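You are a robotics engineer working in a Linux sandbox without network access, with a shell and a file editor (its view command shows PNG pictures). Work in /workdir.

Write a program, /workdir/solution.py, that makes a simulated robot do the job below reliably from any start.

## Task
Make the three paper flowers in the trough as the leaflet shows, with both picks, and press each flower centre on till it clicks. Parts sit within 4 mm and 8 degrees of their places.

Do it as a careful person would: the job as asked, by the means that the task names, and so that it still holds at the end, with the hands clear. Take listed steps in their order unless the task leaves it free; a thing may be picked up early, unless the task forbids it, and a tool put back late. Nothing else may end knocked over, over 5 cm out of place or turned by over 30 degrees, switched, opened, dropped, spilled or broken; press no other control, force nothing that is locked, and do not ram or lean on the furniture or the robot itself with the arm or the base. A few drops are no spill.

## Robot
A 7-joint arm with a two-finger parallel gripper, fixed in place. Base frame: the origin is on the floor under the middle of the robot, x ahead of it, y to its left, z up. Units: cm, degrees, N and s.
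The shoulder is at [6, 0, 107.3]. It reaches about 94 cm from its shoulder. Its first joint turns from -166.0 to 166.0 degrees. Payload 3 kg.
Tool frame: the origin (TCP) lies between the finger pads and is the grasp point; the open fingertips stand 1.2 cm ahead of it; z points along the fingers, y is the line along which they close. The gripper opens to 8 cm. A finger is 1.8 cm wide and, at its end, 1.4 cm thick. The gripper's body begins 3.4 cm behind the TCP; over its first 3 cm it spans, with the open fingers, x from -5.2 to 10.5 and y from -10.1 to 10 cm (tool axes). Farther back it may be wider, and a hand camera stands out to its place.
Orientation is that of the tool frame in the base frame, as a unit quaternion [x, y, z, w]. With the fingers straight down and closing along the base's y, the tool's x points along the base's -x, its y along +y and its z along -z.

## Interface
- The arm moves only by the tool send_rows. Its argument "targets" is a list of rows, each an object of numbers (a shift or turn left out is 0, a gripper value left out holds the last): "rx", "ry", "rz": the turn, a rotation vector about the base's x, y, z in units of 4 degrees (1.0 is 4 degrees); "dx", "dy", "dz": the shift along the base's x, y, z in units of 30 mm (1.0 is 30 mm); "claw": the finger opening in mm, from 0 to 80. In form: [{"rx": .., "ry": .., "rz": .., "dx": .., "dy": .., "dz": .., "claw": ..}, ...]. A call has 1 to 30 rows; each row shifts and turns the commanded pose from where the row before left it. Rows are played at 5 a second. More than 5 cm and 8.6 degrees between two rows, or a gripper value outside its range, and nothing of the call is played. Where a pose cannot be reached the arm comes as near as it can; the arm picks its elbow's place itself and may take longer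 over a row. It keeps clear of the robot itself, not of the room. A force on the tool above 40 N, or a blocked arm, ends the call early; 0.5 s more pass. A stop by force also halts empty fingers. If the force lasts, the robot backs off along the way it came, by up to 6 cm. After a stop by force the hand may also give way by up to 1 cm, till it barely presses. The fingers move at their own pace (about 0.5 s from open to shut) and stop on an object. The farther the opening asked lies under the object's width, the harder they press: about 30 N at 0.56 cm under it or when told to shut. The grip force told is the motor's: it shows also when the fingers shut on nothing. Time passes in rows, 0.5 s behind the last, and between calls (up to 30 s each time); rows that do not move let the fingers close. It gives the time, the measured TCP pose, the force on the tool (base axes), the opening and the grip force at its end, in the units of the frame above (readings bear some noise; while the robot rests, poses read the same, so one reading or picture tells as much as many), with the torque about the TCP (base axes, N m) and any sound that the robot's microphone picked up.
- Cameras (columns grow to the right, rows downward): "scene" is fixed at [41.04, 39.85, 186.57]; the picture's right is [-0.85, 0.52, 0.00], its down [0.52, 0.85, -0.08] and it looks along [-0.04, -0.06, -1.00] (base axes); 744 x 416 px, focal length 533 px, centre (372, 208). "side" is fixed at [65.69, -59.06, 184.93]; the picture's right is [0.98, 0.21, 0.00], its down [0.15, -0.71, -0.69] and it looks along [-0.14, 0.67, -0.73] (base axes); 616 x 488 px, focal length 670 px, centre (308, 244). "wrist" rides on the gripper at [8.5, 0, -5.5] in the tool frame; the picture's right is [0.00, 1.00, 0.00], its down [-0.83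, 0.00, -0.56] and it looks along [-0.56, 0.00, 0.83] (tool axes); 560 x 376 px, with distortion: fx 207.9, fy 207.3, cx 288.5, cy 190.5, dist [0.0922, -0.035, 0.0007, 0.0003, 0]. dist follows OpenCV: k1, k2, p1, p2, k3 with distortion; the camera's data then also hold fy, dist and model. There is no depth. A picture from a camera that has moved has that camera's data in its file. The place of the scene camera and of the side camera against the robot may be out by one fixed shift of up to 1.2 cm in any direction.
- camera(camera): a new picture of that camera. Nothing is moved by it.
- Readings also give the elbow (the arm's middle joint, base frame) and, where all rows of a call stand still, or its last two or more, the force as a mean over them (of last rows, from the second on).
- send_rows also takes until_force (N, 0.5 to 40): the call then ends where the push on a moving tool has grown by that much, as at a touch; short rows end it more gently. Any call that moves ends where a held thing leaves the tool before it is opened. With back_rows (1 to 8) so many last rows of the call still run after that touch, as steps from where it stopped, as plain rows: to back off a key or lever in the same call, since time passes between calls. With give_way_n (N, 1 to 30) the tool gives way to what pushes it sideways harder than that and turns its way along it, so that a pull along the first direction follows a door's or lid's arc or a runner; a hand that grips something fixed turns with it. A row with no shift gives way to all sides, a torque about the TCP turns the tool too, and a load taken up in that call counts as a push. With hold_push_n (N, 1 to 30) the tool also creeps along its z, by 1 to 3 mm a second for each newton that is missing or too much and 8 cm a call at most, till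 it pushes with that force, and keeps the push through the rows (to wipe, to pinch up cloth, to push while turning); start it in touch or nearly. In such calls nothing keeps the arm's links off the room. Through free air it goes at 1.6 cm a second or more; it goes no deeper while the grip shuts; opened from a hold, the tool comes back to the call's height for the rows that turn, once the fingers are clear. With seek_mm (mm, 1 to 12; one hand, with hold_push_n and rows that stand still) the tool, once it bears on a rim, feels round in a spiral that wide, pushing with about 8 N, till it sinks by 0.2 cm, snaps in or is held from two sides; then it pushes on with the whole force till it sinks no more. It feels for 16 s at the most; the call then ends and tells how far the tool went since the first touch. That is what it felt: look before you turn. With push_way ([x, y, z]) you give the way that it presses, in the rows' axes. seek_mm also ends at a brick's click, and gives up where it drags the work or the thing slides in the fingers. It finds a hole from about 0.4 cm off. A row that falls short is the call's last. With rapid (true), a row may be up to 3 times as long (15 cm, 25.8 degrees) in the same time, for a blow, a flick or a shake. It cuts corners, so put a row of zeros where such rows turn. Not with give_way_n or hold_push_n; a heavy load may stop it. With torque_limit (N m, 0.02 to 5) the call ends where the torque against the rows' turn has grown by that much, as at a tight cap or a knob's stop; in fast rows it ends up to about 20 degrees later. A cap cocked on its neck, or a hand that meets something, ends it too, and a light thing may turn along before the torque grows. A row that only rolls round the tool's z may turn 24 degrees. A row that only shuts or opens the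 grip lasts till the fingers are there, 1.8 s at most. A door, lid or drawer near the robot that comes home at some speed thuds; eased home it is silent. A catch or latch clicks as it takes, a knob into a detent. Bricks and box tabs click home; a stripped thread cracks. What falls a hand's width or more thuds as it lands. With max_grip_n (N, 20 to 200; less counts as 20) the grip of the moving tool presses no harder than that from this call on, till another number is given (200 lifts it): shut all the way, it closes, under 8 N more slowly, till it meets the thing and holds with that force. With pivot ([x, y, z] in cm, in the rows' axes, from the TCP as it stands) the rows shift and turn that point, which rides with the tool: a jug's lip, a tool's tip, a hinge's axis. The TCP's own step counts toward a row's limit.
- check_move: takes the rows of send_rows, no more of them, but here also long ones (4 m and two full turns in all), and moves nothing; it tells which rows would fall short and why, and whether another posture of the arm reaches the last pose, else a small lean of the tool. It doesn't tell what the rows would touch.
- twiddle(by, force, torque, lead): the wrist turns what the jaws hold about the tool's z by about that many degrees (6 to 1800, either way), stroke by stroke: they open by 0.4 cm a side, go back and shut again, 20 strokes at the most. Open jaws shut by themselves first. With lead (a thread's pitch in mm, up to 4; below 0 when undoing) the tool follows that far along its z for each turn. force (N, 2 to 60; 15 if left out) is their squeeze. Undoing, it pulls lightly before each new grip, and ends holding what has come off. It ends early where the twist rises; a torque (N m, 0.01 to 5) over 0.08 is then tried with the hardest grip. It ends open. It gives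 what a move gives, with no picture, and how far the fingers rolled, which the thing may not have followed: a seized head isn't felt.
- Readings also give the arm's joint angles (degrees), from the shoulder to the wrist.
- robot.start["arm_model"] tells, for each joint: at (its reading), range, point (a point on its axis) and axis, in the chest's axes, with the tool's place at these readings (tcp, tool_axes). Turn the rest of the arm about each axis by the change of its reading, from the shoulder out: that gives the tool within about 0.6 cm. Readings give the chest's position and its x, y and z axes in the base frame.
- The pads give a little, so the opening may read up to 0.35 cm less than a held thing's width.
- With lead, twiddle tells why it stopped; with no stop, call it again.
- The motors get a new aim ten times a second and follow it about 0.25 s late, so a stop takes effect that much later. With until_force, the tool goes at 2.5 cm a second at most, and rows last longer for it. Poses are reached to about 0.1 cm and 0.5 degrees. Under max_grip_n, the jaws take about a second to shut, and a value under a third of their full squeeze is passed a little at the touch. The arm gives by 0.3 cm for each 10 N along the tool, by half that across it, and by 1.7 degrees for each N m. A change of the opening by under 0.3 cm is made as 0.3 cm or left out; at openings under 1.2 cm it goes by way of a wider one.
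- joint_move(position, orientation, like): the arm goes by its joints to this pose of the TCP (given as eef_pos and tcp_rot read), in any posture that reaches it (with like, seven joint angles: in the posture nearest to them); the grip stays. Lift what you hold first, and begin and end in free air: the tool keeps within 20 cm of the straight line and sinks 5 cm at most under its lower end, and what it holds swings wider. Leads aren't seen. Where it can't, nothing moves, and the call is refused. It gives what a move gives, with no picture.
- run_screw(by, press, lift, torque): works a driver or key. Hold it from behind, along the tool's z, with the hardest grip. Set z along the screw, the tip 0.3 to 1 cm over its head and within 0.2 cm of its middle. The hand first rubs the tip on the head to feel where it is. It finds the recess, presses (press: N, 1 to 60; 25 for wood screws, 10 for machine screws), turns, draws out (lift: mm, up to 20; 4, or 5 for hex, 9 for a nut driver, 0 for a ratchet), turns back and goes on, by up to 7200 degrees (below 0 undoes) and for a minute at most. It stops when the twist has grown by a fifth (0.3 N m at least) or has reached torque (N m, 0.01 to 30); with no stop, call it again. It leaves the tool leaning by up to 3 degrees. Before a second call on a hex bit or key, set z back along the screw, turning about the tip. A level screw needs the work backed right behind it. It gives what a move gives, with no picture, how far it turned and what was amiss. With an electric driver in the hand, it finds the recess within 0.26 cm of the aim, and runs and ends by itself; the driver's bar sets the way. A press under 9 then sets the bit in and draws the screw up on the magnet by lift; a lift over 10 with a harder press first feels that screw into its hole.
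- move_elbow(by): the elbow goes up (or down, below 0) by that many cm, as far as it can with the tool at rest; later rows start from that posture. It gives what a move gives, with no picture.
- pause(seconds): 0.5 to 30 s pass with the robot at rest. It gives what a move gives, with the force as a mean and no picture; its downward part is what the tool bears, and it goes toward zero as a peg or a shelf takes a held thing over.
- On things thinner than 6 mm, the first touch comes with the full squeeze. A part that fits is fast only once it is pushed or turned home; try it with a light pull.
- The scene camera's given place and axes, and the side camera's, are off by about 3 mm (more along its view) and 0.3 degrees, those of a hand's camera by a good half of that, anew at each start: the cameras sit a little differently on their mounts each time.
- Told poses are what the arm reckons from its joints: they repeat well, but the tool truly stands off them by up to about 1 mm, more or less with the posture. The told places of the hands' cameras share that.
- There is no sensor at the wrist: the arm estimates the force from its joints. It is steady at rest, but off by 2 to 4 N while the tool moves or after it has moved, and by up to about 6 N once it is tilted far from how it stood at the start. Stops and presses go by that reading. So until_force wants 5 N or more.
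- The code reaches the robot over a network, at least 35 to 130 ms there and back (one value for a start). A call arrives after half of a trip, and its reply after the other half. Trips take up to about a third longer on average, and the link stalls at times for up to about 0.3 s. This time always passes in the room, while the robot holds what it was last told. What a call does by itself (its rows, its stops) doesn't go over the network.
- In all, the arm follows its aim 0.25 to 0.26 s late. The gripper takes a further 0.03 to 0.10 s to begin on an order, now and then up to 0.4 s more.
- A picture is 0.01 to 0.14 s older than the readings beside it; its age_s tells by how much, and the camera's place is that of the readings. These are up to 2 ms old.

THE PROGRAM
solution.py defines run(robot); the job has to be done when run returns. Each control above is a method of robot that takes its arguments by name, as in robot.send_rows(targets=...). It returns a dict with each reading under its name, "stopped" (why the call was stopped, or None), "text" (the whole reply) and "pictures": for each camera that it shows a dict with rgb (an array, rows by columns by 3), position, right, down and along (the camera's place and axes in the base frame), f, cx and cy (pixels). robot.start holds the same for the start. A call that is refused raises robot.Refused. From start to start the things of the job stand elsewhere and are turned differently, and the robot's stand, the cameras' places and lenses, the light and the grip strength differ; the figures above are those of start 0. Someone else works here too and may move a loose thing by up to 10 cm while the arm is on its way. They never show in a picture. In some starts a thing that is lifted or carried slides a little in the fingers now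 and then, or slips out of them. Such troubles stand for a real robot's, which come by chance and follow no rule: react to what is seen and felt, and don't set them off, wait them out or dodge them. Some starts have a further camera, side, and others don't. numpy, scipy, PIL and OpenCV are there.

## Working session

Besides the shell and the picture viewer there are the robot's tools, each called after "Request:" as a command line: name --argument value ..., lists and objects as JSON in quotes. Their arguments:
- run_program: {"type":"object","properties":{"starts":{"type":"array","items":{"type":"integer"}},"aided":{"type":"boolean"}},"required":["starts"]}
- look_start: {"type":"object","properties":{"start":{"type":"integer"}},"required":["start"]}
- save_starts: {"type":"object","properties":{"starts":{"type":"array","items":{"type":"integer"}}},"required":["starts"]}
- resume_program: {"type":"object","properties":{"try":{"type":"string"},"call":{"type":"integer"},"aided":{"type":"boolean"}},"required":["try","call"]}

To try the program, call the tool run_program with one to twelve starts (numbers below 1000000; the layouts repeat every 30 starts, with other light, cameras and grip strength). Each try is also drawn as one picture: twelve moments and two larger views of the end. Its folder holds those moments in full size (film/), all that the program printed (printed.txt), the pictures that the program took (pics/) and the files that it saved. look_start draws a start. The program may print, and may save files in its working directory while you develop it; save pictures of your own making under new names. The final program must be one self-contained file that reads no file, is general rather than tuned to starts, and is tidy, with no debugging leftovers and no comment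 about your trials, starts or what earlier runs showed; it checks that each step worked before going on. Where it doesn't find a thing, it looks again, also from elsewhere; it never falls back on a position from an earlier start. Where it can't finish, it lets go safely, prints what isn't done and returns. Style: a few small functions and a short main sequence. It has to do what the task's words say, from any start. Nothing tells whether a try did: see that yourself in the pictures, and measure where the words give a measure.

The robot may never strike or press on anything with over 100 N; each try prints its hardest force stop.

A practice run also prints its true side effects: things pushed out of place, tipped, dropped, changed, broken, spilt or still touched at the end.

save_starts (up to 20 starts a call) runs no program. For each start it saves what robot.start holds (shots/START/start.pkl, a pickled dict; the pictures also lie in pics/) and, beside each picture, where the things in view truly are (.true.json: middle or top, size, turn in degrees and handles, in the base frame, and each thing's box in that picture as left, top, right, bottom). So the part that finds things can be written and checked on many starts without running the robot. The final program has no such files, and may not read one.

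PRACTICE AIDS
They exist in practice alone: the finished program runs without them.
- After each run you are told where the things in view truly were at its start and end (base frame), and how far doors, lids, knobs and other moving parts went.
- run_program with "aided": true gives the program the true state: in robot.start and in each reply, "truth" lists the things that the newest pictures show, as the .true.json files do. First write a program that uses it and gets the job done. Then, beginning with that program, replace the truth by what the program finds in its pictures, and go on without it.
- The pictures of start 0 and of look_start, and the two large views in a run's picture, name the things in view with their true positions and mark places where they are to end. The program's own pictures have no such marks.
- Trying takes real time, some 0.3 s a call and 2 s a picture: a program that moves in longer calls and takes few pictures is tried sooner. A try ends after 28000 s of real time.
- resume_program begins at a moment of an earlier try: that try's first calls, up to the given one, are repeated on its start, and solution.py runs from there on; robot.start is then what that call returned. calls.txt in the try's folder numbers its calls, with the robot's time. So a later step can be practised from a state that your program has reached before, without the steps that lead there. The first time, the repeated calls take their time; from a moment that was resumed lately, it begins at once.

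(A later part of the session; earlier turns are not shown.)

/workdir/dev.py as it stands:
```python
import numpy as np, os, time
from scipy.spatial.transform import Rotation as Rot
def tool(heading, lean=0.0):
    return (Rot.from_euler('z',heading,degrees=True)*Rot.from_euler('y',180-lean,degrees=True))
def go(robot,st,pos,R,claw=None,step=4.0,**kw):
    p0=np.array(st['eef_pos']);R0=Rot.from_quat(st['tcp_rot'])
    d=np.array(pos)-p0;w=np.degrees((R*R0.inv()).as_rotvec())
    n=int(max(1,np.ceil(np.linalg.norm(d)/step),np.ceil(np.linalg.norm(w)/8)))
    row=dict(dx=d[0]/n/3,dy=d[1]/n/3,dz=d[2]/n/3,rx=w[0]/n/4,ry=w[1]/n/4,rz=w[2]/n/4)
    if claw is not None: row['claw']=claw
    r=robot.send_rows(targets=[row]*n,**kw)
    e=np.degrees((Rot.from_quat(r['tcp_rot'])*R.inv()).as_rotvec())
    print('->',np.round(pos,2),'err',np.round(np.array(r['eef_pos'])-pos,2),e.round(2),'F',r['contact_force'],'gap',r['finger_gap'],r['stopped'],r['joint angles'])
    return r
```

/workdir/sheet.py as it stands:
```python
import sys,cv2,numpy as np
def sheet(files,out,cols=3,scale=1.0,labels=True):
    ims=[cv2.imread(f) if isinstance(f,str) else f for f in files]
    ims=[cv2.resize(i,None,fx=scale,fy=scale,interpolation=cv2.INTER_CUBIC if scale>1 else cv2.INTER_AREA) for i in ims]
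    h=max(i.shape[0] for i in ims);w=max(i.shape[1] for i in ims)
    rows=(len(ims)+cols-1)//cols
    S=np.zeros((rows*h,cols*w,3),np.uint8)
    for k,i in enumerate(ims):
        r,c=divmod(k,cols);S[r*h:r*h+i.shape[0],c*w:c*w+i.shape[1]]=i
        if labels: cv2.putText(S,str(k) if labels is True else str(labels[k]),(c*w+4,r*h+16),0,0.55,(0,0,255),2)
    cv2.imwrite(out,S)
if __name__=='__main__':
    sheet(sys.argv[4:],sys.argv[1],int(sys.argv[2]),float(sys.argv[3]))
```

View /workdir/tmp/a.png

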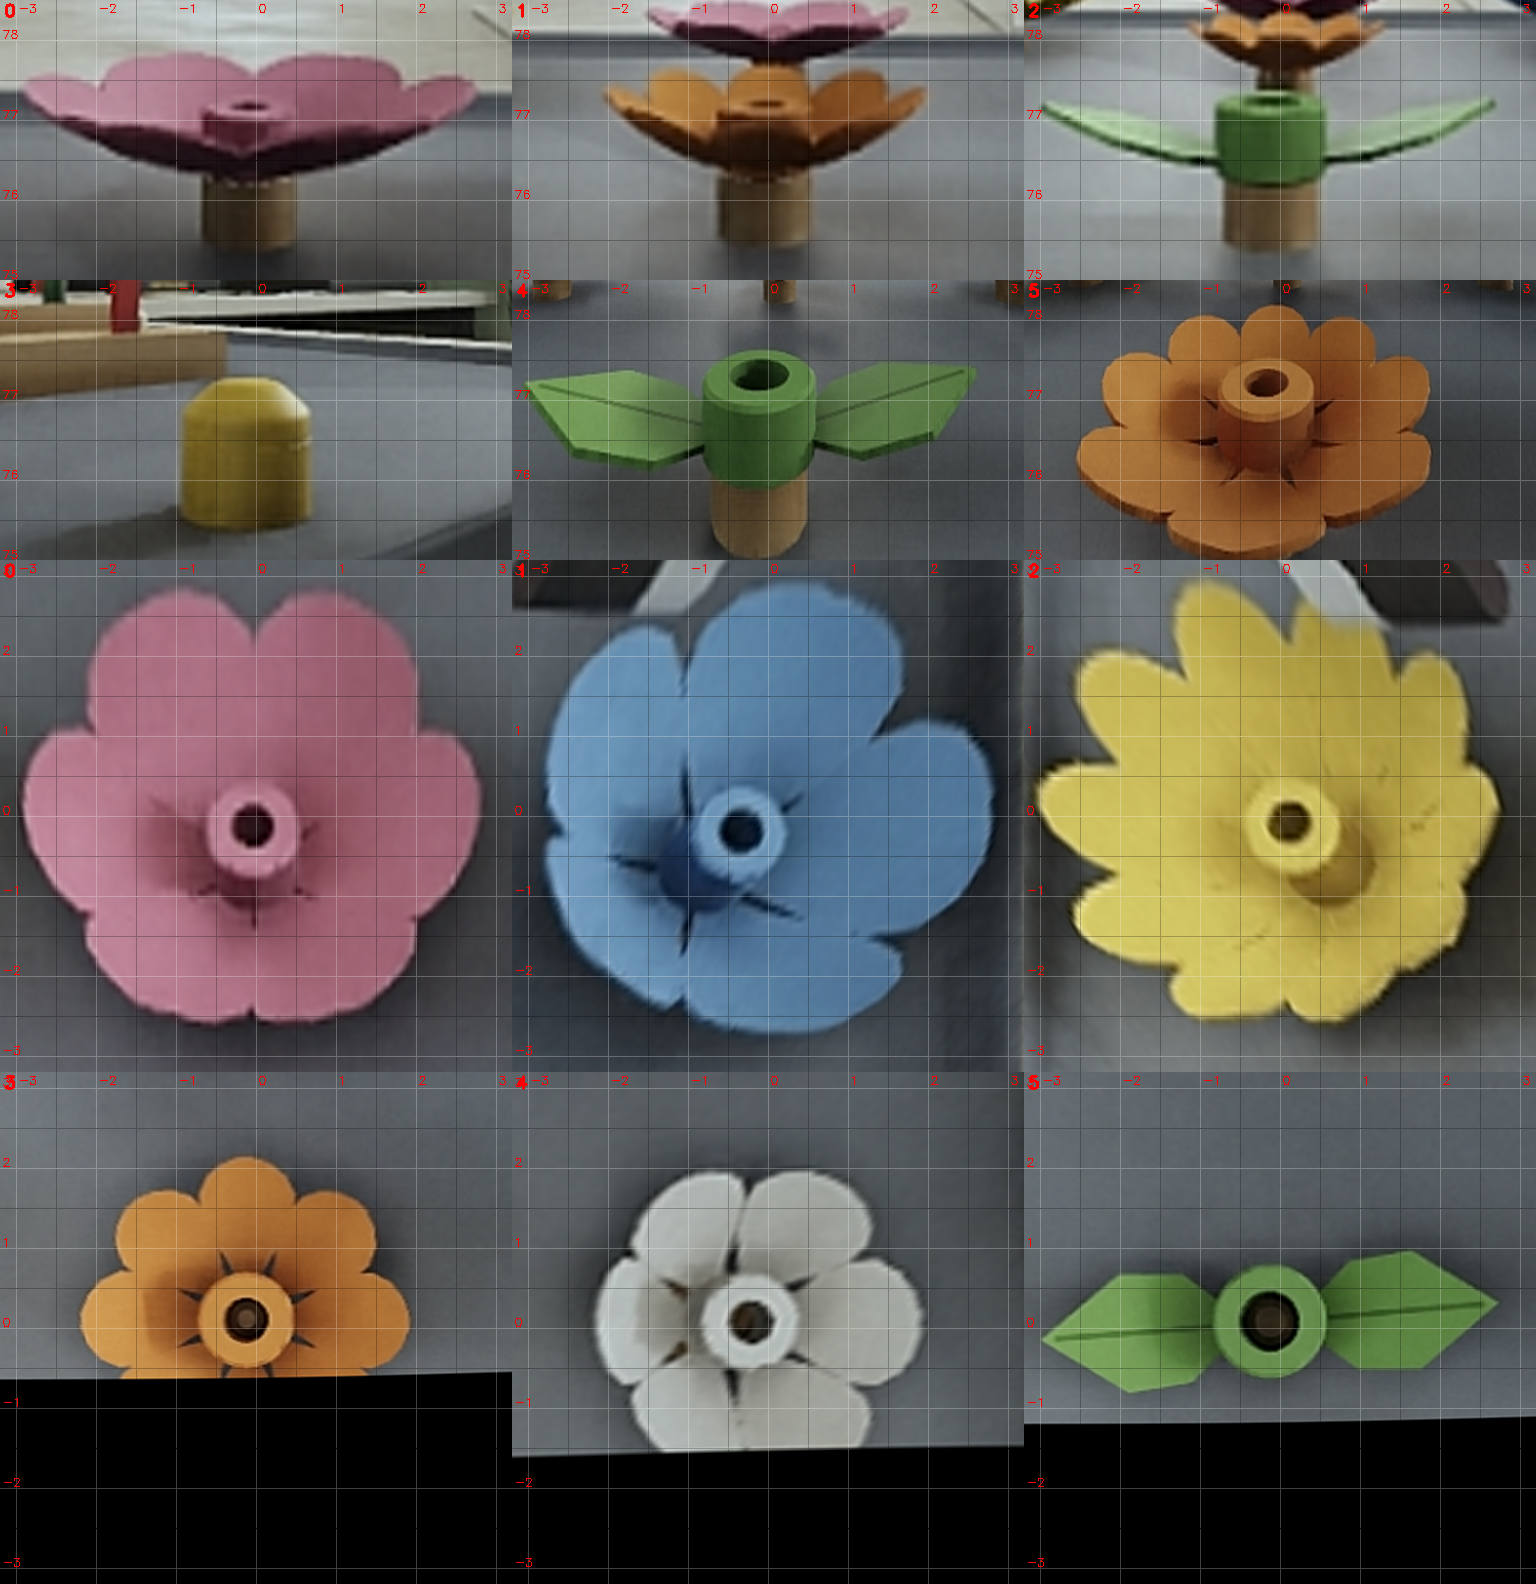

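```bash
cd /workdir; cat >> dev.py <<'E'
def rows(robot,L,**kw):
    r=robot.send_rows(targets=L,**kw)
    print('rows',L[0],len(L),kw,r['eef_pos'],r['tcp_rot'],'F',r['contact_force'],'gap',r['finger_gap'],r['gripper_force'],r['stopped'],'t',r['clock'],[l for l in r['text'].split('\n') if not l.startswith(('clock','eef','tcp','contact','torque','finger_gap','gripper_f','joint','elbow','chest'))])
    return r
def truth(robot,names,cam='wrist'):
    r=robot.camera(camera=cam)
    for t in r.get('truth',[]):
        if any(n in t['name'] for n in names): print('   ',{k:v for k,v in t.items() if k!='box'})
    return r
E
cat > solution.py <<'E'
import sys; sys.path.insert(0,'/workdir')
from dev import *
def run(robot):
    st=robot.start
    st=go(robot,st,[32.8,59.7,90],tool(44,0))
    for i in range(2): st=rows(robot,[dict(dx=0)])
    for i in range(6): st=rows(robot,[dict(dx=0.01)])
    for i in range(6): st=rows(robot,[dict(dx=-0.01)])
    for i in range(4): st=rows(robot,[dict(dy=0.02),dict(dx=0),dict(dx=0)])
    for i in range(4): st=go(robot,st,[32.8,59.7,85],tool(44,0))
    robot.camera(camera='side')
    st=go(robot,st,[32.8,59.7,78.0],tool(44,0),claw=68)
    st=go(robot,st,[32.8,59.7,78.0],tool(44,0))
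    truth(robot,['large'])
    for c in (62,58,55,52,50):
        st=rows(robot,[dict(claw=c)],max_grip_n=20)
    truth(robot,['large'])
    st=go(robot,st,[32.8,59.7,84.0],tool(44,0))
    truth(robot,['large'])
    st=go(robot,st,[32.8,59.7,78.1],tool(44,0))
    st=rows(robot,[dict(claw=68)])
    st=go(robot,st,[32.8,59.7,90.0],tool(44,0))
    truth(robot,['large'])
    st=go(robot,st,[55,20,100.0],tool(45,0))
    st=go(robot,st,[73.3,6.8,90],tool(45,0),claw=45)
    st=go(robot,st,[73.3,6.8,81],tool(45,0))
    truth(robot,['heart'])
    for c in (30,26,22,20):
        st=rows(robot,[dict(claw=c)],max_grip_n=20)
    st=go(robot,st,[73.3,6.8,90],tool(45,0))
    truth(robot,['heart'])
    st=go(robot,st,[50,5,100],tool(90,0))
    for h in (90,135,180):
        st=go(robot,st,[50,5,100],tool(h,0));robot.camera(camera='side')
E
```

```text
(no output)
```

Request:
run_program --starts '[0]' --aided true

```text
start 0: the program ran to its end; ended at 53 s after 56 calls; force stops 0; side effects: flowers heart is still touched; picture: runs/006_start0/film.png
truly, at the start (base frame, cm): flower trough middle [50.8, 32.3, 77.4], turned -110.0 degrees; short stem middle [77.1, 15.6, 79.9], turned -45.0 degrees; leaf pair middle [26.1, 41.4, 76.7], turned -56.0 degrees; large petal ring middle [32.8, 59.7, 76.9], turned -46.0 degrees; small petal ring middle [32.2, 47.3, 76.8], turned -46.0 degrees; long stem middle [81.7, 11.0, 81.4], turned -45.0 degrees; leaf pair middle [20.2, 47.5, 76.7], turned -41.0 degrees; large petal ring middle [26.9, 65.8, 76.9], turned -46.0 degrees; small petal ring middle [26.3, 53.4, 76.8], turned -46.0 degrees; medium stem middle [72.6, 20.2, 80.6], turned -45.0 degrees; leaf pair middle [14.3, 53.7, 76.7], turned -26.0 degrees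; large petal ring middle [38.8, 53.5, 76.9], turned -46.0 degrees; small petal ring middle [20.5, 59.5, 76.8], turned -46.0 degrees; heart pick middle [73.3, 6.8, 78.3], turned -45.0 degrees; butterfly pick middle [68.0, 12.1, 78.3], turned -45.0 degrees; flower centre middle [59.8, 3.0, 76.3], turned 115.0 degrees
truly, at the end (base frame, cm): flower trough middle [50.8, 32.3, 77.4], turned -110.0 degrees; short stem middle [77.1, 15.6, 79.9], turned -45.0 degrees; leaf pair middle [26.1, 41.5, 76.7], turned -56.0 degrees; large petal ring middle [32.8, 59.8, 76.9], turned -47.0 degrees; small petal ring middle [32.2, 47.4, 76.8], turned -46.0 degrees; long stem middle [81.7, 11.0, 81.4], turned -45.0 degrees; leaf pair middle [20.2, 47.6, 76.7], turned -41.0 degrees; large petal ring middle [26.9, 65.9, 76.9], turned -46.0 degrees; small petal ring middle [26.3, 53.5, 76.8], turned -46.0 degrees; medium stem middle [72.6, 20.2, 80.6], turned -45.0 degrees; leaf pair middle [14.3, 53.7, 76.7], turned -26.0 degrees; large petal ring middle [38.7, 53.6, 76.9], turned -46.0 degrees; small petal ring middle [20.4, 59.6, 76.8], turned -46.0 degrees; heart pick middle [50.1, 5.0, 97.3], turned 90.0 degrees; butterfly pick middle [68.0, 12.1, 78.3], turned -45.0 degrees; flower centre middle [59.8, 3.0, 76.3], turned 115.0 degrees
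    {'name': 'large petal ring', 'centre': [32.8, 59.8, 76.9], 'size': [5.6, 5.2, 1.1], 'yaw': -47.0, 'tilt': 0, 'foot_top_z': [76.3, 77.4]}
    {'name': 'large petal ring', 'centre': [26.9, 65.9, 76.9], 'size': [5.6, 5.4, 1.1], 'yaw': -46.0, 'tilt': 0, 'foot_top_z': [76.3, 77.4]}
    {'name': 'large petal ring', 'centre': [38.7, 53.6, 76.9], 'size': [5.4, 5.5, 1.1], 'yaw': -46.0, 'tilt': 0, 'foot_top_z': [76.3, 77.4]}
-> [ 55.  20. 100.] err [0.02 0.05 0.  ] [0.42 0.18 0.28] F [-1.6, 0.5, 1.0] gap 6.76 None [2.7, 1.9, 19.6, 127.5, -0.2, 50.7, -22.9]
-> [73.3  6.8 90. ] err [-0.01  0.   -0.02] [-0.13  0.32  0.03] F [-1.8, -0.2, 0.0] gap 4.47 None [-5.3, 34.1, 12.9, 96.7, -9.4, 50.6, -33.6]
-> [73.3  6.8 81. ] err [0.05 0.04 0.01] [-0.08 -0.41  0.13] F [-0.7, -0.3, 0.1] gap 4.47 None [-4.0, 42.9, 11.0, 96.5, -11.5, 41.4, -32.3]
    {'name': 'heart pick', 'centre': [73.3, 6.8, 78.3], 'size': [2.6, 0.3, 5.7], 'yaw': -45.0, 'tilt': 0, 'foot_top_z': [75.5, 81.2]}
rows {'claw': 30} 1 {'max_grip_n': 20} [73.32, 6.82, 80.99] [-0.384, 0.924, -0.002, 0.003] F [-0.3, -0.2, 0.2] gap 2.96 0.1 None t 41.8 ['mean force: [-0.24, -0.21, 0.29]']
rows {'claw': 26} 1 {'max_grip_n': 20} [73.32, 6.82, 80.99] [-0.384, 0.924, -0.002, 0.003] F [-0.4, -0.2, 0.4] gap 2.58 1.0 None t 43.1 ['mean force: [-0.26, -0.2, 0.31]']
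rows {'claw': 22} 1 {'max_grip_n': 20} [73.32, 6.82, 80.99] [-0.384, 0.924, -0.002, 0.003] F [-0.2, -0.1, 0.4] gap 2.49 16.0 None t 44.1 ['mean force: [-0.26, -0.18, 0.33]']
rows {'claw': 20} 1 {'max_grip_n': 20} [73.32, 6.82, 80.99] [-0.384, 0.924, -0.002, 0.003] F [-0.3, -0.2, 0.3] gap 2.49 16.5 None t 44.8 ['mean force: [-0.24, -0.2, 0.31]']
-> [73.3  6.8 90. ] err [-0.04  0.    0.07] [ 0.21  0.09 -0.23] F [-0.6, 1.4, 0.4] gap 2.49 None [-5.4, 33.9, 12.8, 96.9, -9.0, 50.3, -33.7]
    {'name': 'heart pick', 'centre': [73.2, 6.8, 87.4], 'size': [2.6, 0.3, 5.7], 'yaw': -45.0, 'tilt': 1, 'foot_top_z': [84.5, 90.3]}
-> [ 50   5 100] err [-0.01  0.   -0.13] [-0.08  0.08  0.32] F [-0.1, 0.6, 1.4] gap 2.49 None [-12.5, -13.0, 18.9, 143.9, 5.4, 48.7, -87.9]
-> [ 50   5 100] err [-0.03  0.02  0.08] [-0.08  0.08 -0.16] F [-0.1, 0.3, -0.4] gap 2.49 None [-12.5, -13.2, 18.9, 143.7, 5.5, 49.1, -87.4]
-> [ 50   5 100] err [ 0.09 -0.01 -0.02] [ 0.26  0.02 -0.54] F [-1.0, 0.5, 1.1] gap 2.49 None [-6.7, -12.6, 13.0, 143.8, 4.2, 48.6, -131.2]
-> [ 50   5 100] err [-0.03  0.02 -0.01] [ 0.11 -0.23  0.34] F [0.0, -0.6, 0.1] gap 2.49 None [-1.0, -12.7, 7.5, 144.1, 2.4, 48.3, -175.7]
```

```bash
cd /workdir; cut -c1-330 runs/006*/printed.txt; ls runs/006*/pics/*.png
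```

```text
-> [32.8 59.7 90. ] err [-0.09  0.11  0.1 ] [-0.11 -0.04 -0.21] F [-1.9, 0.6, 0.2] gap 8.0 None [39.1, 33.8, 30.2, 102.0, -21.5, 50.2, 35.4]
rows {'dx': 0} 1 {} [32.82, 59.75, 89.98] [-0.373, 0.928, -0.001, 0.0] F [-3.0, 1.5, 0.8] gap 8.0 0.0 None t 4.8 ['mean force: [-1.95, 0.91, 0.22]']
rows {'dx': 0} 1 {} [32.81, 59.76, 89.99] [-0.373, 0.928, -0.001, 0.0] F [-2.9, 1.6, 0.8] gap 8.0 0.2 None t 5.6 ['mean force: [-2.93, 1.57, 0.72]']
rows {'dx': 0.01} 1 {} [32.81, 59.76, 89.99] [-0.373, 0.928, -0.001, 0.0] F [-3.0, 1.5, 0.7] gap 8.0 0.1 None t 6.3 []
rows {'dx': 0.01} 1 {} [32.81, 59.76, 89.99] [-0.373, 0.928, -0.001, 0.0] F [-2.8, 1.6, 0.7] gap 8.0 0.1 None t 7.1 []
rows {'dx': 0.01} 1 {} [32.89, 59.7, 89.98] [-0.373, 0.928, -0.001, 0.0] F [-3.0, 2.8, 1.3] gap 8.0 0.1 None t 7.8 []
rows {'dx': 0.01} 1 {} [32.88, 59.71, 89.99] [-0.373, 0.928, -0.001, 0.0] F [-2.9, 2.8, 1.2] gap 8.0 0.0 None t 8.6 []
rows {'dx': 0.01} 1 {} [32.88, 59.7, 89.99] [-0.373, 0.928, -0.001, 0.0] F [-2.9, 2.8, 1.2] gap 8.0 0.0 None t 9.4 []
rows {'dx': 0.01} 1 {} [32.94, 59.77, 89.99] [-0.373, 0.928, -0.001, 0.0] F [-2.8, 2.3, 0.8] gap 8.0 0.2 None t 10.1 []
rows {'dx': -0.01} 1 {} [32.94, 59.77, 90.01] [-0.373, 0.928, -0.001, 0.0] F [-2.8, 2.4, 0.8] gap 8.0 0.1 None t 10.9 []
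rows {'dx': -0.01} 1 {} [32.89, 59.71, 90.02] [-0.373, 0.928, -0.001, 0.0] F [-1.8, 1.2, 1.3] gap 8.0 0.1 None t 11.6 []
rows {'dx': -0.01} 1 {} [32.88, 59.7, 90.01] [-0.373, 0.928, -0.001, 0.0] F [-1.8, 1.2, 1.4] gap 8.0 0.1 None t 12.4 []
rows {'dx': -0.01} 1 {} [32.88, 59.7, 90.0] [-0.373, 0.928, -0.001, 0.0] F [-1.8, 1.2, 1.3] gap 8.0 0.0 None t 13.1 []
rows {'dx': -0.01} 1 {} [32.77, 59.76, 90.0] [-0.373, 0.928, -0.001, 0.0] F [-0.7, 0.8, 1.0] gap 8.0 0.0 None t 13.9 []
rows {'dx': -0.01} 1 {} [32.78, 59.75, 89.99] [-0.373, 0.928, -0.001, 0.0] F [-0.9, 0.8, 1.0] gap 8.0 0.0 None t 14.7 []
rows {'dy': 0.02} 3 {} [32.78, 59.76, 90.0] [-0.373, 0.928, -0.001, 0.0] F [-0.7, 0.7, 1.0] gap 8.0 0.0 None t 15.8 ['mean force: [-0.77, 0.74, 0.98]']
rows {'dy': 0.02} 3 {} [32.75, 59.89, 90.0] [-0.373, 0.928, -0.001, 0.0] F [-1.9, 1.0, 1.3] gap 8.0 0.1 None t 17.0 ['mean force: [-1.75, 0.8, 1.21]']
rows {'dy': 0.02} 3 {} [32.75, 59.89, 90.0] [-0.373, 0.928, -0.001, 0.0] F [-2.0, 1.0, 1.3] gap 8.0 0.0 None t 18.1 ['mean force: [-1.93, 0.85, 1.26]']
rows {'dy': 0.02} 3 {} [32.81, 59.99, 89.99] [-0.373, 0.928, -0.001, 0.0] F [-1.9, 0.9, 0.4] gap 8.0 0.0 None t 19.3 ['mean force: [-1.89, 1.02, 0.44]']
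-> [32.8 59.7 85. ] err [-0.08  0.    0.06] [-0.11 -0.04  0.16] F [-0.8, -0.7, 2.2] gap 8.0 None [40.8, 38.5, 27.8, 102.3, -24.2, 45.3, 36.5]
-> [32.8 59.7 85. ] err [ 0.01 -0.07 -0.04] [-0.11 -0.04  0.31] F [-0.6, -0.2, 2.3] gap 8.0 None [40.7, 38.5, 27.7, 102.4, -24.3, 45.2, 36.5]
-> [32.8 59.7 85. ] err [ 0.    0.08 -0.06] [ 0.19  0.45 -0.21] F [-0.2, -0.5, 0.6] gap 8.0 None [40.5, 38.7, 27.9, 102.2, -23.8, 45.1, 36.6]
-> [32.8 59.7 85. ] err [-0.02 -0.04  0.08] [ 0.38 -0.34 -0.21] F [-0.6, -0.5, -0.5] gap 8.0 None [40.8, 38.2, 27.6, 102.8, -24.3, 44.5, 37.1]
-> [32.8 59.7 78. ] err [-0.02  0.04 -0.06] [-0.45  0.19  0.2 ] F [-1.0, 2.2, 1.3] gap 6.79 None [43.6, 46.4, 24.0, 100.0, -27.4, 40.0, 38.3]
-> [32.8 59.7 78. ] err [ 0.08 -0.02  0.08] [ 0.19 -0.17 -0.31] F [-1.4, 1.8, 0.5] gap 6.79 None [43.6, 45.9, 23.8, 100.6, -27.6, 39.1, 38.9]
    {'name': 'large petal ring', 'centre': [32.8, 59.7, 76.9], 'size': [5.6, 5.2, 1.1], 'yaw': -46.0, 'tilt': 0, 'foot_top_z': [76.3, 77.4]}
    {'name': 'large petal ring', 'centre': [26.9, 65.8, 76.9], 'size': [5.6, 5.4, 1.1], 'yaw': -46.0, 'tilt': 0, 'foot_top_z': [76.3, 77.4]}
    {'name': 'large petal ring', 'centre': [38.8, 53.5, 76.9], 'size': [5.4, 5.5, 1.1], 'yaw': -46.0, 'tilt': 0, 'foot_top_z': [76.3, 77.4]}
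rows {'claw': 62} 1 {'max_grip_n': 20} [32.87, 59.69, 78.08] [-0.372, 0.928, 0.001, 0.002] F [-1.4, 1.6, 0.4] gap 6.21 0.0 None t 25.1 ['mean force: [-1.41, 1.73, 0.42]']
rows {'claw': 58} 1 {'max_grip_n': 20} [32.87, 59.69, 78.08] [-0.372, 0.928, 0.001, 0.002] F [-1.4, 1.7, 0.5] gap 5.8 0.1 None t 26.4 ['mean force: [-1.43, 1.73, 0.41]']
rows {'claw': 55} 1 {'max_grip_n': 20} [32.87, 59.7, 78.04] [-0.372, 0.928, 0.001, 0.002] F [-1.7, 2.5, 1.2] gap 5.51 0.1 None t 27.7 ['mean force: [-1.48, 1.93, 1.14]']
rows {'claw': 52} 1 {'max_grip_n': 20} [32.88, 59.7, 78.06] [-0.372, 0.928, 0.001, 0.002] F [-1.7, 2.6, 1.6] gap 5.16 1.6 stopped in row 1: the held thing left the tool; the commanded pose is now the measured one t 28.8 ['mean force: [-1.73, 2.62, 1.43]', 'stopped in row 1: the held thing left the tool; the commanded pose is now
rows {'claw': 50} 1 {'max_grip_n': 20} [32.87, 59.7, 78.07] [-0.372, 0.928, 0.001, 0.002] F [-1.7, 2.5, 1.4] gap 4.96 3.6 stopped in row 1: the held thing left the tool; the commanded pose is now the measured one t 29.7 ['mean force: [-1.74, 2.56, 1.49]', 'stopped in row 1: the held thing left the tool; the commanded pose is now
    {'name': 'large petal ring', 'centre': [32.8, 59.6, 76.9], 'size': [5.6, 5.2, 1.1], 'yaw': -47.0, 'tilt': 0, 'foot_top_z': [76.3, 77.4]}
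    {'name': 'large petal ring', 'centre': [26.9, 65.8, 76.9], 'size': [5.6, 5.4, 1.1], 'yaw': -46.0, 'tilt': 0, 'foot_top_z': [76.3, 77.4]}
    {'name': 'large petal ring', 'centre': [38.8, 53.5, 76.9], 'size': [5.4, 5.5, 1.1], 'yaw': -46.0, 'tilt': 0, 'foot_top_z': [76.3, 77.4]}
-> [32.8 59.7 84. ] err [-0.01 -0.07 -0.04] [-0.11 -0.04  0.16] F [-0.7, 1.6, 0.6] gap 4.96 None [41.5, 39.4, 26.7, 102.4, -24.3, 44.0, 36.6]
    {'name': 'large petal ring', 'centre': [32.7, 59.6, 82.8], 'size': [5.6, 5.2, 1.1], 'yaw': -46.0, 'tilt': 0, 'foot_top_z': [82.2, 83.3]}
    {'name': 'large petal ring', 'centre': [26.9, 65.8, 76.9], 'size': [5.6, 5.4, 1.1], 'yaw': -46.0, 'tilt': 0, 'foot_top_z': [76.3, 77.4]}
    {'name': 'large petal ring', 'centre': [38.8, 53.5, 76.9], 'size': [5.4, 5.5, 1.1], 'yaw': -46.0, 'tilt': 0, 'foot_top_z': [76.3, 77.4]}
-> [32.8 59.7 78.1] err [-0.01  0.09  0.05] [-0.11 -0.04  0.16] F [-0.3, -0.8, 1.0] gap 4.96 None [44.0, 46.0, 23.6, 100.3, -27.0, 39.5, 38.2]
rows {'claw': 68} 1 {} [32.77, 59.79, 78.16] [-0.373, 0.928, -0.001, 0.001] F [-0.5, 0.3, 0.6] gap 6.76 0.0 None t 32.7 ['mean force: [-0.41, -0.02, 0.66]']
-> [32.8 59.7 90. ] err [ 0.02 -0.05  0.01] [-0.06 -0.15 -0.21] F [-2.0, 1.5, -0.7] gap 6.76 None [40.2, 33.2, 28.8, 102.5, -20.4, 49.5, 34.6]
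    {'name': 'large petal ring', 'centre': [32.8, 59.8, 76.9], 'size': [5.6, 5.2, 1.1], 'yaw': -47.0, 'tilt': 0, 'foot_top_z': [76.3, 77.4]}
    {'name': 'large petal ring', 'centre': [26.9, 65.9, 76.9], 'size': [5.6, 5.4, 1.1], 'yaw': -46.0, 'tilt': 0, 'foot_top_z': [76.3, 77.4]}
    {'name': 'large petal ring', 'centre': [38.7, 53.6, 76.9], 'size': [5.4, 5.5, 1.1], 'yaw': -46.0, 'tilt': 0, 'foot_top_z': [76.3, 77.4]}
-> [ 55.  20. 100.] err [0.02 0.05 0.  ] [0.42 0.18 0.28] F [-1.6, 0.5, 1.0] gap 6.76 None [2.7, 1.9, 19.6, 127.5, -0.2, 50.7, -22.9]
-> [73.3  6.8 90. ] err [-0.01  0.   -0.02] [-0.13  0.32  0.03] F [-1.8, -0.2, 0.0] gap 4.47 None [-5.3, 34.1, 12.9, 96.7, -9.4, 50.6, -33.6]
-> [73.3  6.8 81. ] err [0.05 0.04 0.01] [-0.08 -0.41  0.13] F [-0.7, -0.3, 0.1] gap 4.47 None [-4.0, 42.9, 11.0, 96.5, -11.5, 41.4, -32.3]
    {'name': 'heart pick', 'centre': [73.3, 6.8, 78.3], 'size': [2.6, 0.3, 5.7], 'yaw': -45.0, 'tilt': 0, 'foot_top_z': [75.5, 81.2]}
rows {'claw': 30} 1 {'max_grip_n': 20} [73.32, 6.82, 80.99] [-0.384, 0.924, -0.002, 0.003] F [-0.3, -0.2, 0.2] gap 2.96 0.1 None t 41.8 ['mean force: [-0.24, -0.21, 0.29]']
rows {'claw': 26} 1 {'max_grip_n': 20} [73.32, 6.82, 80.99] [-0.384, 0.924, -0.002, 0.003] F [-0.4, -0.2, 0.4] gap 2.58 1.0 None t 43.1 ['mean force: [-0.26, -0.2, 0.31]']
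rows {'claw': 22} 1 {'max_grip_n': 20} [73.32, 6.82, 80.99] [-0.384, 0.924, -0.002, 0.003] F [-0.2, -0.1, 0.4] gap 2.49 16.0 None t 44.1 ['mean force: [-0.26, -0.18, 0.33]']
rows {'claw': 20} 1 {'max_grip_n': 20} [73.32, 6.82, 80.99] [-0.384, 0.924, -0.002, 0.003] F [-0.3, -0.2, 0.3] gap 2.49 16.5 None t 44.8 ['mean force: [-0.24, -0.2, 0.31]']
-> [73.3  6.8 90. ] err [-0.04  0.    0.07] [ 0.21  0.09 -0.23] F [-0.6, 1.4, 0.4] gap 2.49 None [-5.4, 33.9, 12.8, 96.9, -9.0, 50.3, -33.7]
    {'name': 'heart pick', 'centre': [73.2, 6.8, 87.4], 'size': [2.6, 0.3, 5.7], 'yaw': -45.0, 'tilt': 1, 'foot_top_z': [84.5, 90.3]}
-> [ 50   5 100] err [-0.01  0.   -0.13] [-0.08  0.08  0.32] F [-0.1, 0.6, 1.4] gap 2.49 None [-12.5, -13.0, 18.9, 143.9, 5.4, 48.7, -87.9]
-> [ 50   5 100] err [-0.03  0.02  0.08] [-0.08  0.08 -0.16] F [-0.1, 0.3, -0.4] gap 2.49 None [-12.5, -13.2, 18.9, 143.7, 5.5, 49.1, -87.4]
-> [ 50   5 100] err [ 0.09 -0.01 -0.02] [ 0.26  0.02 -0.54] F [-1.0, 0.5, 1.1] gap 2.49 None [-6.7, -12.6, 13.0, 143.8, 4.2, 48.6, -131.2]
-> [ 50   5 100] err [-0.03  0.02 -0.01] [ 0.11 -0.23  0.34] F [0.0, -0.6, 0.1] gap 2.49 None [-1.0, -12.7, 7.5, 144.1, 2.4, 48.3, -175.7]
runs/006_start0/pics/000_scene.png
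runs/006_start0/pics/000_side.png
runs/006_start0/pics/000_wrist.png
runs/006_start0/pics/028_side.png
runs/006_start0/pics/031_wrist.png
runs/006_start0/pics/038_wrist.png
runs/006_start0/pics/040_wrist.png
runs/006_start0/pics/045_wrist.png
runs/006_start0/pics/050_wrist.png
runs/006_start0/pics/057_wrist.png
runs/006_start0/pics/060_side.png
runs/006_start0/pics/063_side.png
runs/006_start0/pics/065_side.png
```

```bash
cd /workdir; P=runs/006_start0/pics; python3 - <<'E'
from sheet import sheet
import cv2
P='runs/006_start0/pics/'
sheet([cv2.imread(P+'%03d_wrist.png'%n)[150:376,130:450] for n in (31,38,40,57)],'tmp/a.png',2,2.8)
sheet([cv2.imread(P+'%03d_side.png'%n)[100:400,130:450] for n in (60,63,65)],'tmp/b.png',3,1.87)
import numpy as np
a=cv2.imread('tmp/a.png');b=cv2.imread('tmp/b.png');cv2.imwrite('tmp/a.png',np.vstack([a,b[:,:a.shape[1]]]))
E
```

```text
(no output)
```

View /workdir/tmp/a.png

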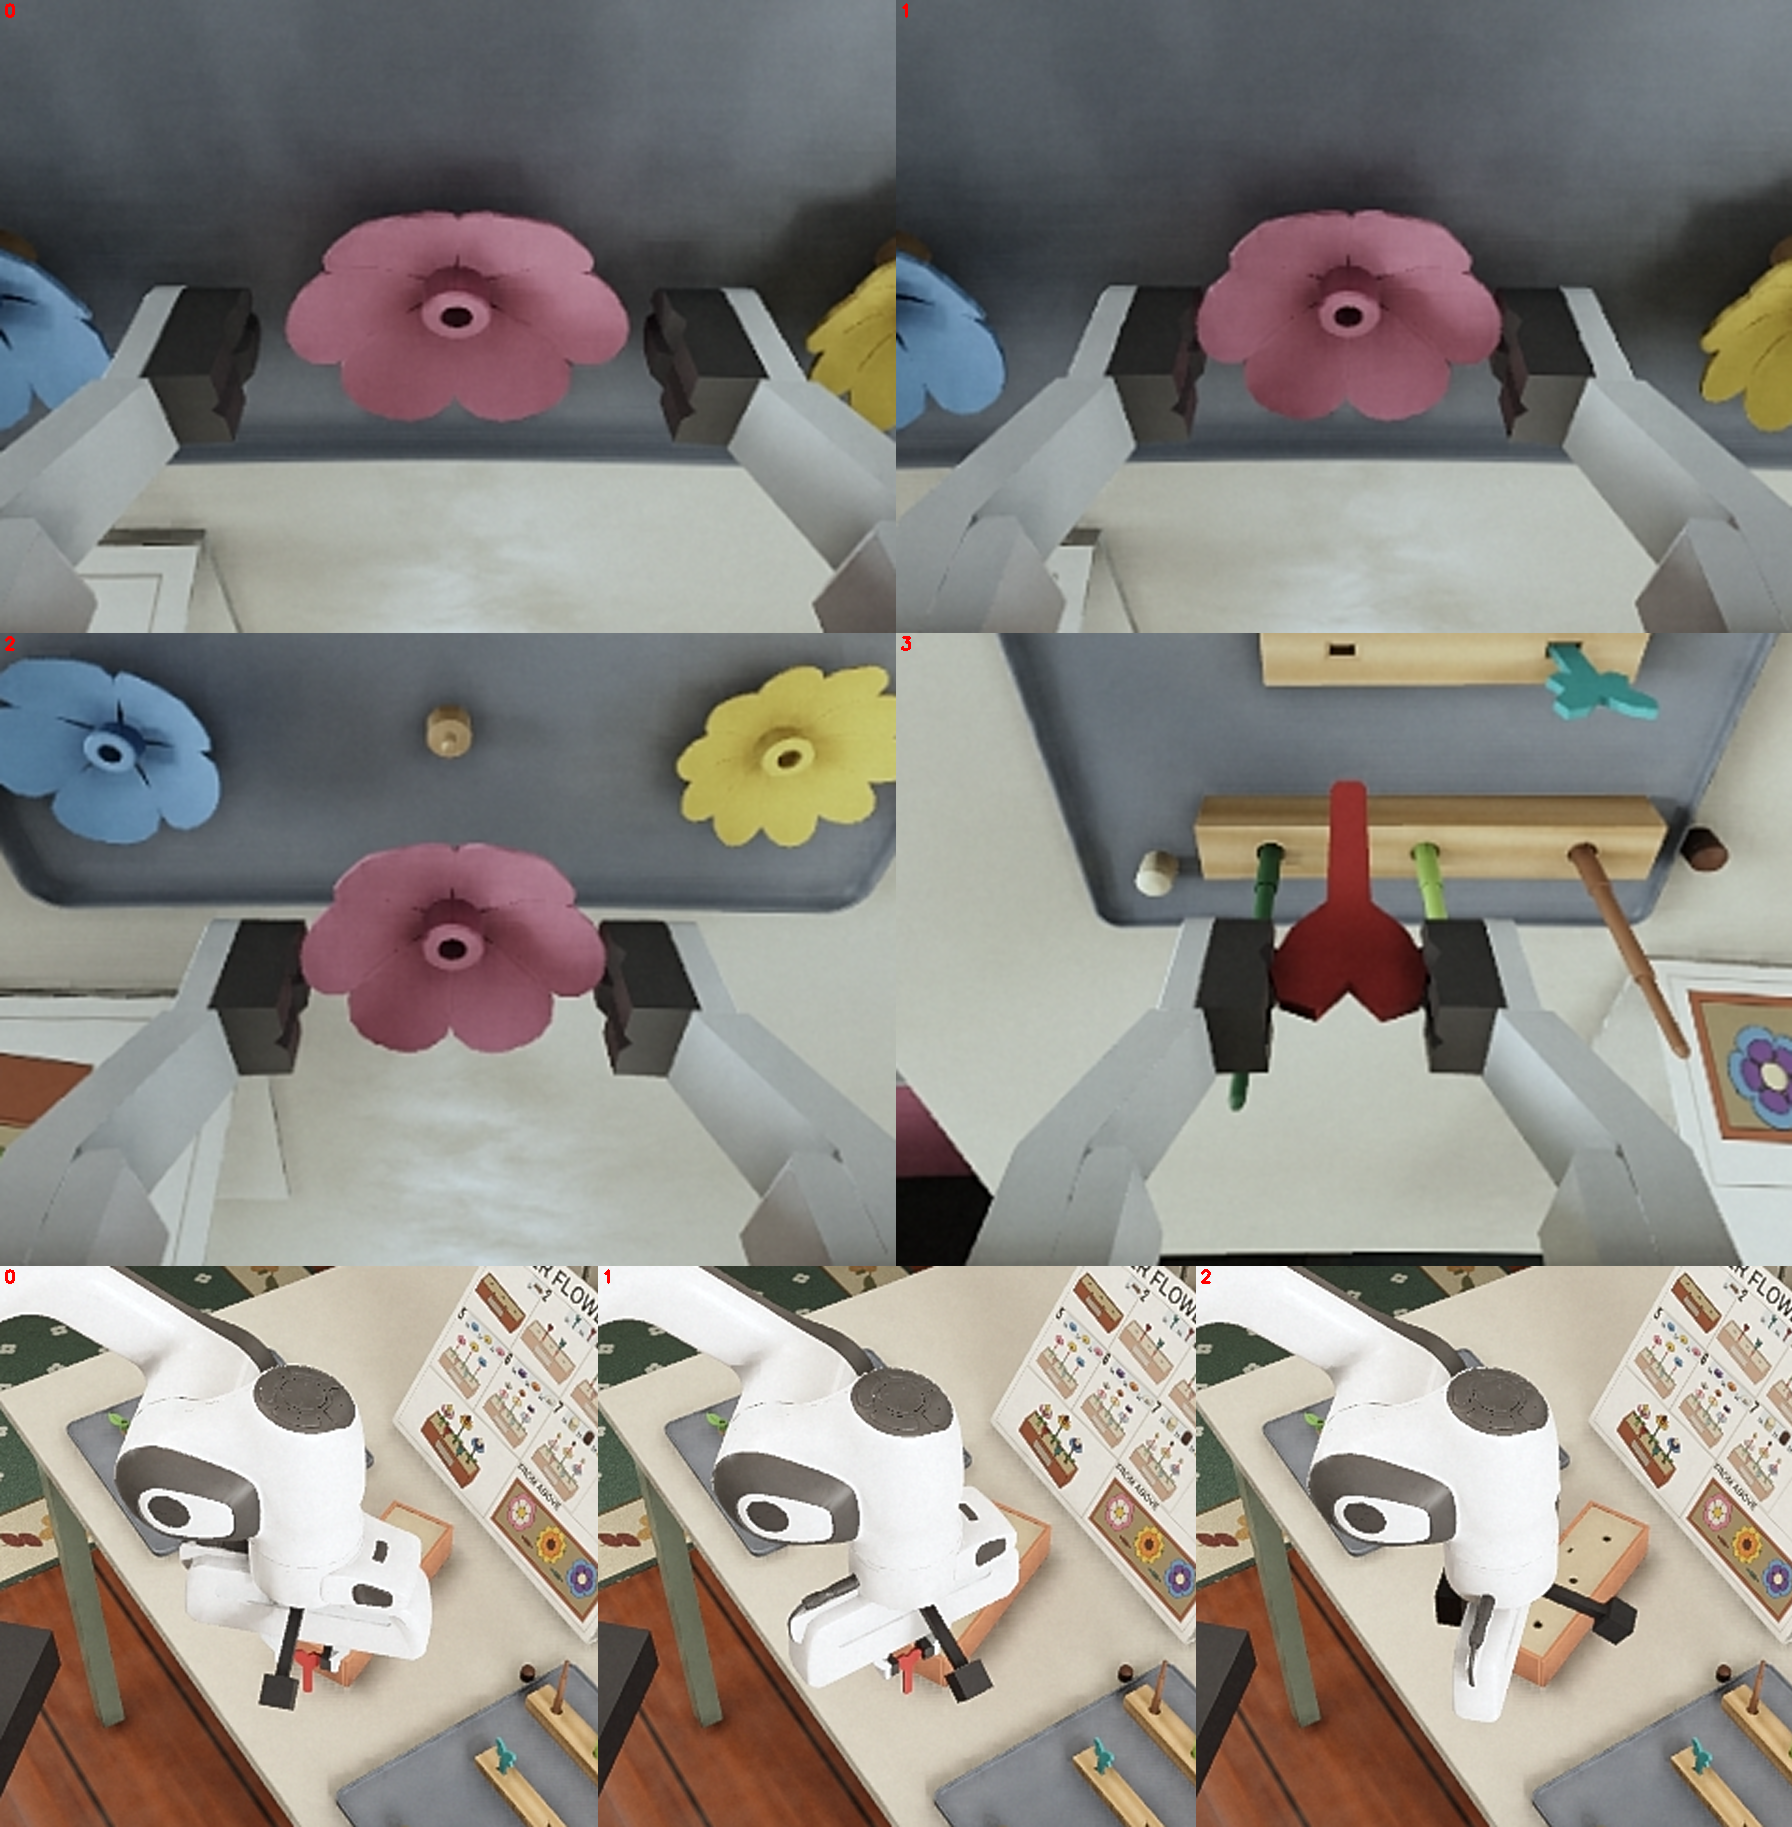

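```bash
cd /workdir; cat > dev.py <<'E'
import numpy as np, os, time
from scipy.spatial.transform import Rotation as Rot
def tool(heading, lean=0.0):
    return (Rot.from_euler('z',heading,degrees=True)*Rot.from_euler('y',180-lean,degrees=True))
def dirv(a): return np.array([np.cos(np.radians(a)),np.sin(np.radians(a)),0])
UP=np.array([0,0,1.])
class Arm:
    def __init__(s,robot):
        s.robot=robot;s.st=robot.start;s.sync()
    def sync(s): s.p=np.array(s.st['eef_pos']);s.R=Rot.from_quat(s.st['tcp_rot'])
    @property
    def pos(s): return np.array(s.st['eef_pos'])
    def rows(s,L,**kw):
        r=s.st=s.robot.send_rows(targets=L,**kw)
        if r['stopped']: s.sync()
        s.extra=[l[:150] for l in r['text'].split('\n') if not l.startswith(('clock','eef','tcp','contact','torque','finger_gap','gripper_f','joint','elbow','chest','mean'))]
        return r
    def go(s,pos,R=None,claw=None,step=4.0,**kw):
        R=s.R if R is None else R;pos=np.array(pos,float)
        d=pos-s.p;w=np.degrees((R*s.R.inv()).as_rotvec())
        n=int(max(1,np.ceil(np.linalg.norm(d)/step),np.ceil(np.linalg.norm(w)/8)))
        row=dict(dx=d[0]/n/3,dy=d[1]/n/3,dz=d[2]/n/3,rx=w[0]/n/4,ry=w[1]/n/4,rz=w[2]/n/4)
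        if claw is not None: row['claw']=claw
        s.p,s.R=pos,R
        r=s.rows([row]*n,**kw)
        e=np.degrees((Rot.from_quat(r['tcp_rot'])*R.inv()).as_rotvec())
        print('->',np.round(pos,2),'err',np.round(s.pos-pos,2),e.round(1),'F',r['contact_force'],'gap',r['finger_gap'],r['gripper_force'],s.extra or '')
        return r
    def claw(s,c,**kw):
        r=s.rows([dict(claw=c)],**kw);print('claw',c,r['finger_gap'],r['gripper_force'],r['contact_force'],s.extra or '')
    def truth(s,name,near=None,cam='wrist'):
        r=s.robot.camera(camera=cam)
        L=[t for t in r.get('truth',[]) if name in t['name']]
        if near is not None: L.sort(key=lambda t:np.linalg.norm(np.array(t['centre'][:2])-near[:2]))
        for t in L[:1]: print('   ',{k:v for k,v in t.items() if k not in('box','size')})
        return L[0] if L else None
E
cat > solution.py <<'E'
import sys; sys.path.insert(0,'/workdir')
from dev import *
def run(robot):
    a=Arm(robot)
    T=np.array([50.8,32.3,0]);Y=-110
    def at(x,y,z): return T+dirv(Y)*x+dirv(Y+90)*y+UP*z
    a.go([40,30,102],tool(45))
    for name,p,x in (('heart',[73.3,6.8,0],-3.75),('butterfly',[68,12.1,0],3.75)):
        p=np.array(p)
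        a.go(p+UP*92,tool(45),claw=45);a.go(p+UP*81);a.claw(15,max_grip_n=20);a.go(p+UP*92)
        a.go(at(x,-2.05,92),tool(-20));a.go(at(x,-2.05,85.7));a.truth(name)
        for z in (85,84.5,84,83.5): a.go(at(x,-2.05,z),step=.25)
        a.go(at(x,-2.05,81),step=.25,until_force=6);a.truth(name)
        a.claw(45);a.go(at(x,-2.05,92));a.truth(name)
    for name,p,x,L in (('short',[77.1,15.6,0],-7.5,8.8),('long',[81.7,11,0],0,11.8),('medium',[72.6,20.2,0],7.5,10.3)):
        p=np.array(p);g=L-2.4
        a.go(p+UP*96,tool(10),claw=30);a.go(p+UP*(75.5+g));a.claw(0,max_grip_n=20);a.go(p+UP*98)
        a.go(at(x,.6,98),tool(-20));a.go(at(x,.6,80.2+g));a.truth(name)
        for z in (79.5,79,78.5): a.go(at(x,.6,z+g),step=.25)
        a.go(at(x,.6,75+g),step=.25,until_force=6);a.truth(name)
        a.claw(30);a.go(at(x,.6,96));a.truth(name)
    a.truth('trough')
E
```

```text
(no output)
```

Request:
run_program --starts '[0]' --aided true

```text
start 0: the program ran to its end; ended at 95 s after 79 calls; force stops 0; side effects: none; picture: runs/007_start0/film.png
truly, at the start (base frame, cm): flower trough middle [50.8, 32.3, 77.4], turned -110.0 degrees; short stem middle [77.1, 15.6, 79.9], turned -45.0 degrees; leaf pair middle [26.1, 41.4, 76.7], turned -56.0 degrees; large petal ring middle [32.8, 59.7, 76.9], turned -46.0 degrees; small petal ring middle [32.2, 47.3, 76.8], turned -46.0 degrees; long stem middle [81.7, 11.0, 81.4], turned -45.0 degrees; leaf pair middle [20.2, 47.5, 76.7], turned -41.0 degrees; large petal ring middle [26.9, 65.8, 76.9], turned -46.0 degrees; small petal ring middle [26.3, 53.4, 76.8], turned -46.0 degrees; medium stem middle [72.6, 20.2, 80.6], turned -45.0 degrees; leaf pair middle [14.3, 53.7, 76.7], turned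 -26.0 degrees; large petal ring middle [38.8, 53.5, 76.9], turned -46.0 degrees; small petal ring middle [20.5, 59.5, 76.8], turned -46.0 degrees; heart pick middle [73.3, 6.8, 78.3], turned -45.0 degrees; butterfly pick middle [68.0, 12.1, 78.3], turned -45.0 degrees; flower centre middle [59.8, 3.0, 76.3], turned 115.0 degrees
truly, at the end (base frame, cm): flower trough middle [50.8, 32.3, 77.4], turned -110.0 degrees; short stem middle [53.9, 39.1, 81.5], turned -71.0 degrees; leaf pair middle [26.1, 41.4, 76.7], turned -56.0 degrees; large petal ring middle [32.8, 59.7, 76.9], turned -46.0 degrees; small petal ring middle [32.2, 47.3, 76.8], turned -46.0 degrees; long stem middle [51.4, 32.1, 83.0], turned -73.0 degrees; leaf pair middle [20.2, 47.5, 76.7], turned -41.0 degrees; large petal ring middle [26.9, 65.8, 76.9], turned -46.0 degrees; small petal ring middle [26.3, 53.4, 76.8], turned -46.0 degrees; medium stem middle [48.8, 25.0, 82.3], turned -69.0 degrees; leaf pair middle [14.3, 53.7, 76.7], turned -26.0 degrees; large petal ring middle [38.8, 53.5, 76.9], turned -46.0 degrees; small petal ring middle [20.5, 59.5, 76.8], turned -46.0 degrees; heart pick middle [50.2, 36.5, 79.9], turned -110.0 degrees; butterfly pick middle [47.6, 29.4, 79.9], turned -110.0 degrees; flower centre middle [59.8, 3.0, 76.3], turned 115.0 degrees
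 32.09 88.9 ] err [-0.01  0.07 -0.02] [ 0.1 -0.2 -0.2] F [-2.5, 0.9, 1.1] gap 0.61 18.5 
-> [51.36 32.09 88.4 ] err [-0.    0.08 -0.02] [ 0.1 -0.2 -0.2] F [-0.6, 1.1, 0.4] gap 0.61 18.1 
-> [51.36 32.09 87.9 ] err [-0.    0.07 -0.01] [ 0.1 -0.2 -0.2] F [-0.5, 0.0, 0.8] gap 0.61 18.1 
-> [51.36 32.09 84.4 ] err [0.06 0.07 2.1 ] [ 0.1 -0.2 -0.2] F [-1.2, 1.2, 2.7] gap 0.61 18.2 ["stopped in row 7: the force on the tool changed by as much as was asked; the commanded pose now lies on the row's line, as far along as the tool got"]
    {'name': 'long stem', 'centre': [51.5, 32.1, 83.0], 'yaw': -73.0, 'tilt': 1, 'foot_top_z': [77.1, 88.9]}
claw 30 2.99 0.0 [-1.1, 1.2, 2.2] 
-> [51.36 32.09 96.  ] err [-0.05 -0.    0.03] [0. 0. 0.] F [0.8, 1.3, -0.2] gap 2.99 0.0 
    {'name': 'long stem', 'centre': [51.3, 32.0, 83.0], 'yaw': -73.0, 'tilt': 0, 'foot_top_z': [77.1, 88.9]}
-> [72.6 20.2 96. ] err [-0.06  0.06 -0.01] [ 0.1  0.5 -0.1] F [-1.5, -0.1, 1.2] gap 2.99 0.1 
-> [72.6 20.2 83.4] err [-0.04  0.    0.03] [-0.2  0.1 -0.1] F [-1.9, 1.4, -0.1] gap 2.99 0.0 
claw 0 0.61 18.4 [-1.1, 1.3, 1.0] 
-> [72.6 20.2 98. ] err [-0.1  -0.02 -0.05] [-0.4  0.2 -0. ] F [-0.2, 1.6, -1.2] gap 0.61 18.1 
-> [48.8  25.05 98.  ] err [-0.13  0.02 -0.02] [0.2 0.2 0.2] F [0.2, 1.9, 0.0] gap 0.61 18.4 
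-> [48.8  25.05 88.1 ] err [-0.02 -0.02  0.04] [0.2 0.1 0.2] F [-2.1, 1.3, 0.1] gap 0.61 18.2 
    {'name': 'medium stem', 'centre': [48.8, 25.0, 85.4], 'yaw': -74.0, 'tilt': 0, 'foot_top_z': [80.3, 90.6]}
-> [48.8  25.05 87.4 ] err [-0.07 -0.03  0.01] [0.2 0.2 0.2] F [-2.0, 0.5, 0.6] gap 0.61 18.7 
-> [48.8  25.05 86.9 ] err [-0.06 -0.02  0.04] [0.2 0.2 0.2] F [-1.2, 1.5, 2.2] gap 0.61 17.8 
-> [48.8  25.05 86.4 ] err [-0.08 -0.02 -0.02] [0.2 0.2 0.2] F [-1.4, 0.0, 2.3] gap 0.61 18.4 
-> [48.8  25.05 82.9 ] err [-0.01 -0.02  2.5 ] [ 0.8 -0.1  0.2] F [-0.6, 0.7, 0.7] gap 0.61 18.4 ["stopped in row 7: the force on the tool changed by as much as was asked; the commanded pose now lies on the row's line, as far along as the tool got"]
    {'name': 'medium stem', 'centre': [48.9, 25.0, 82.6], 'yaw': -69.0, 'tilt': 0, 'foot_top_z': [77.5, 87.8]}
claw 30 3.02 0.1 [-1.2, 1.1, 1.1] 
-> [48.8  25.05 96.  ] err [-0.06 -0.07 -0.13] [-0.9  0.4  0. ] F [-0.3, 1.1, 0.1] gap 3.02 0.1 
    {'name': 'medium stem', 'centre': [48.8, 25.0, 82.3], 'yaw': -69.0, 'tilt': 0, 'foot_top_z': [77.1, 87.4]}
    {'name': 'flower trough', 'centre': [50.8, 32.3, 77.4], 'yaw': -110.0, 'tilt': 0, 'foot_top_z': [75.0, 79.9]}
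```

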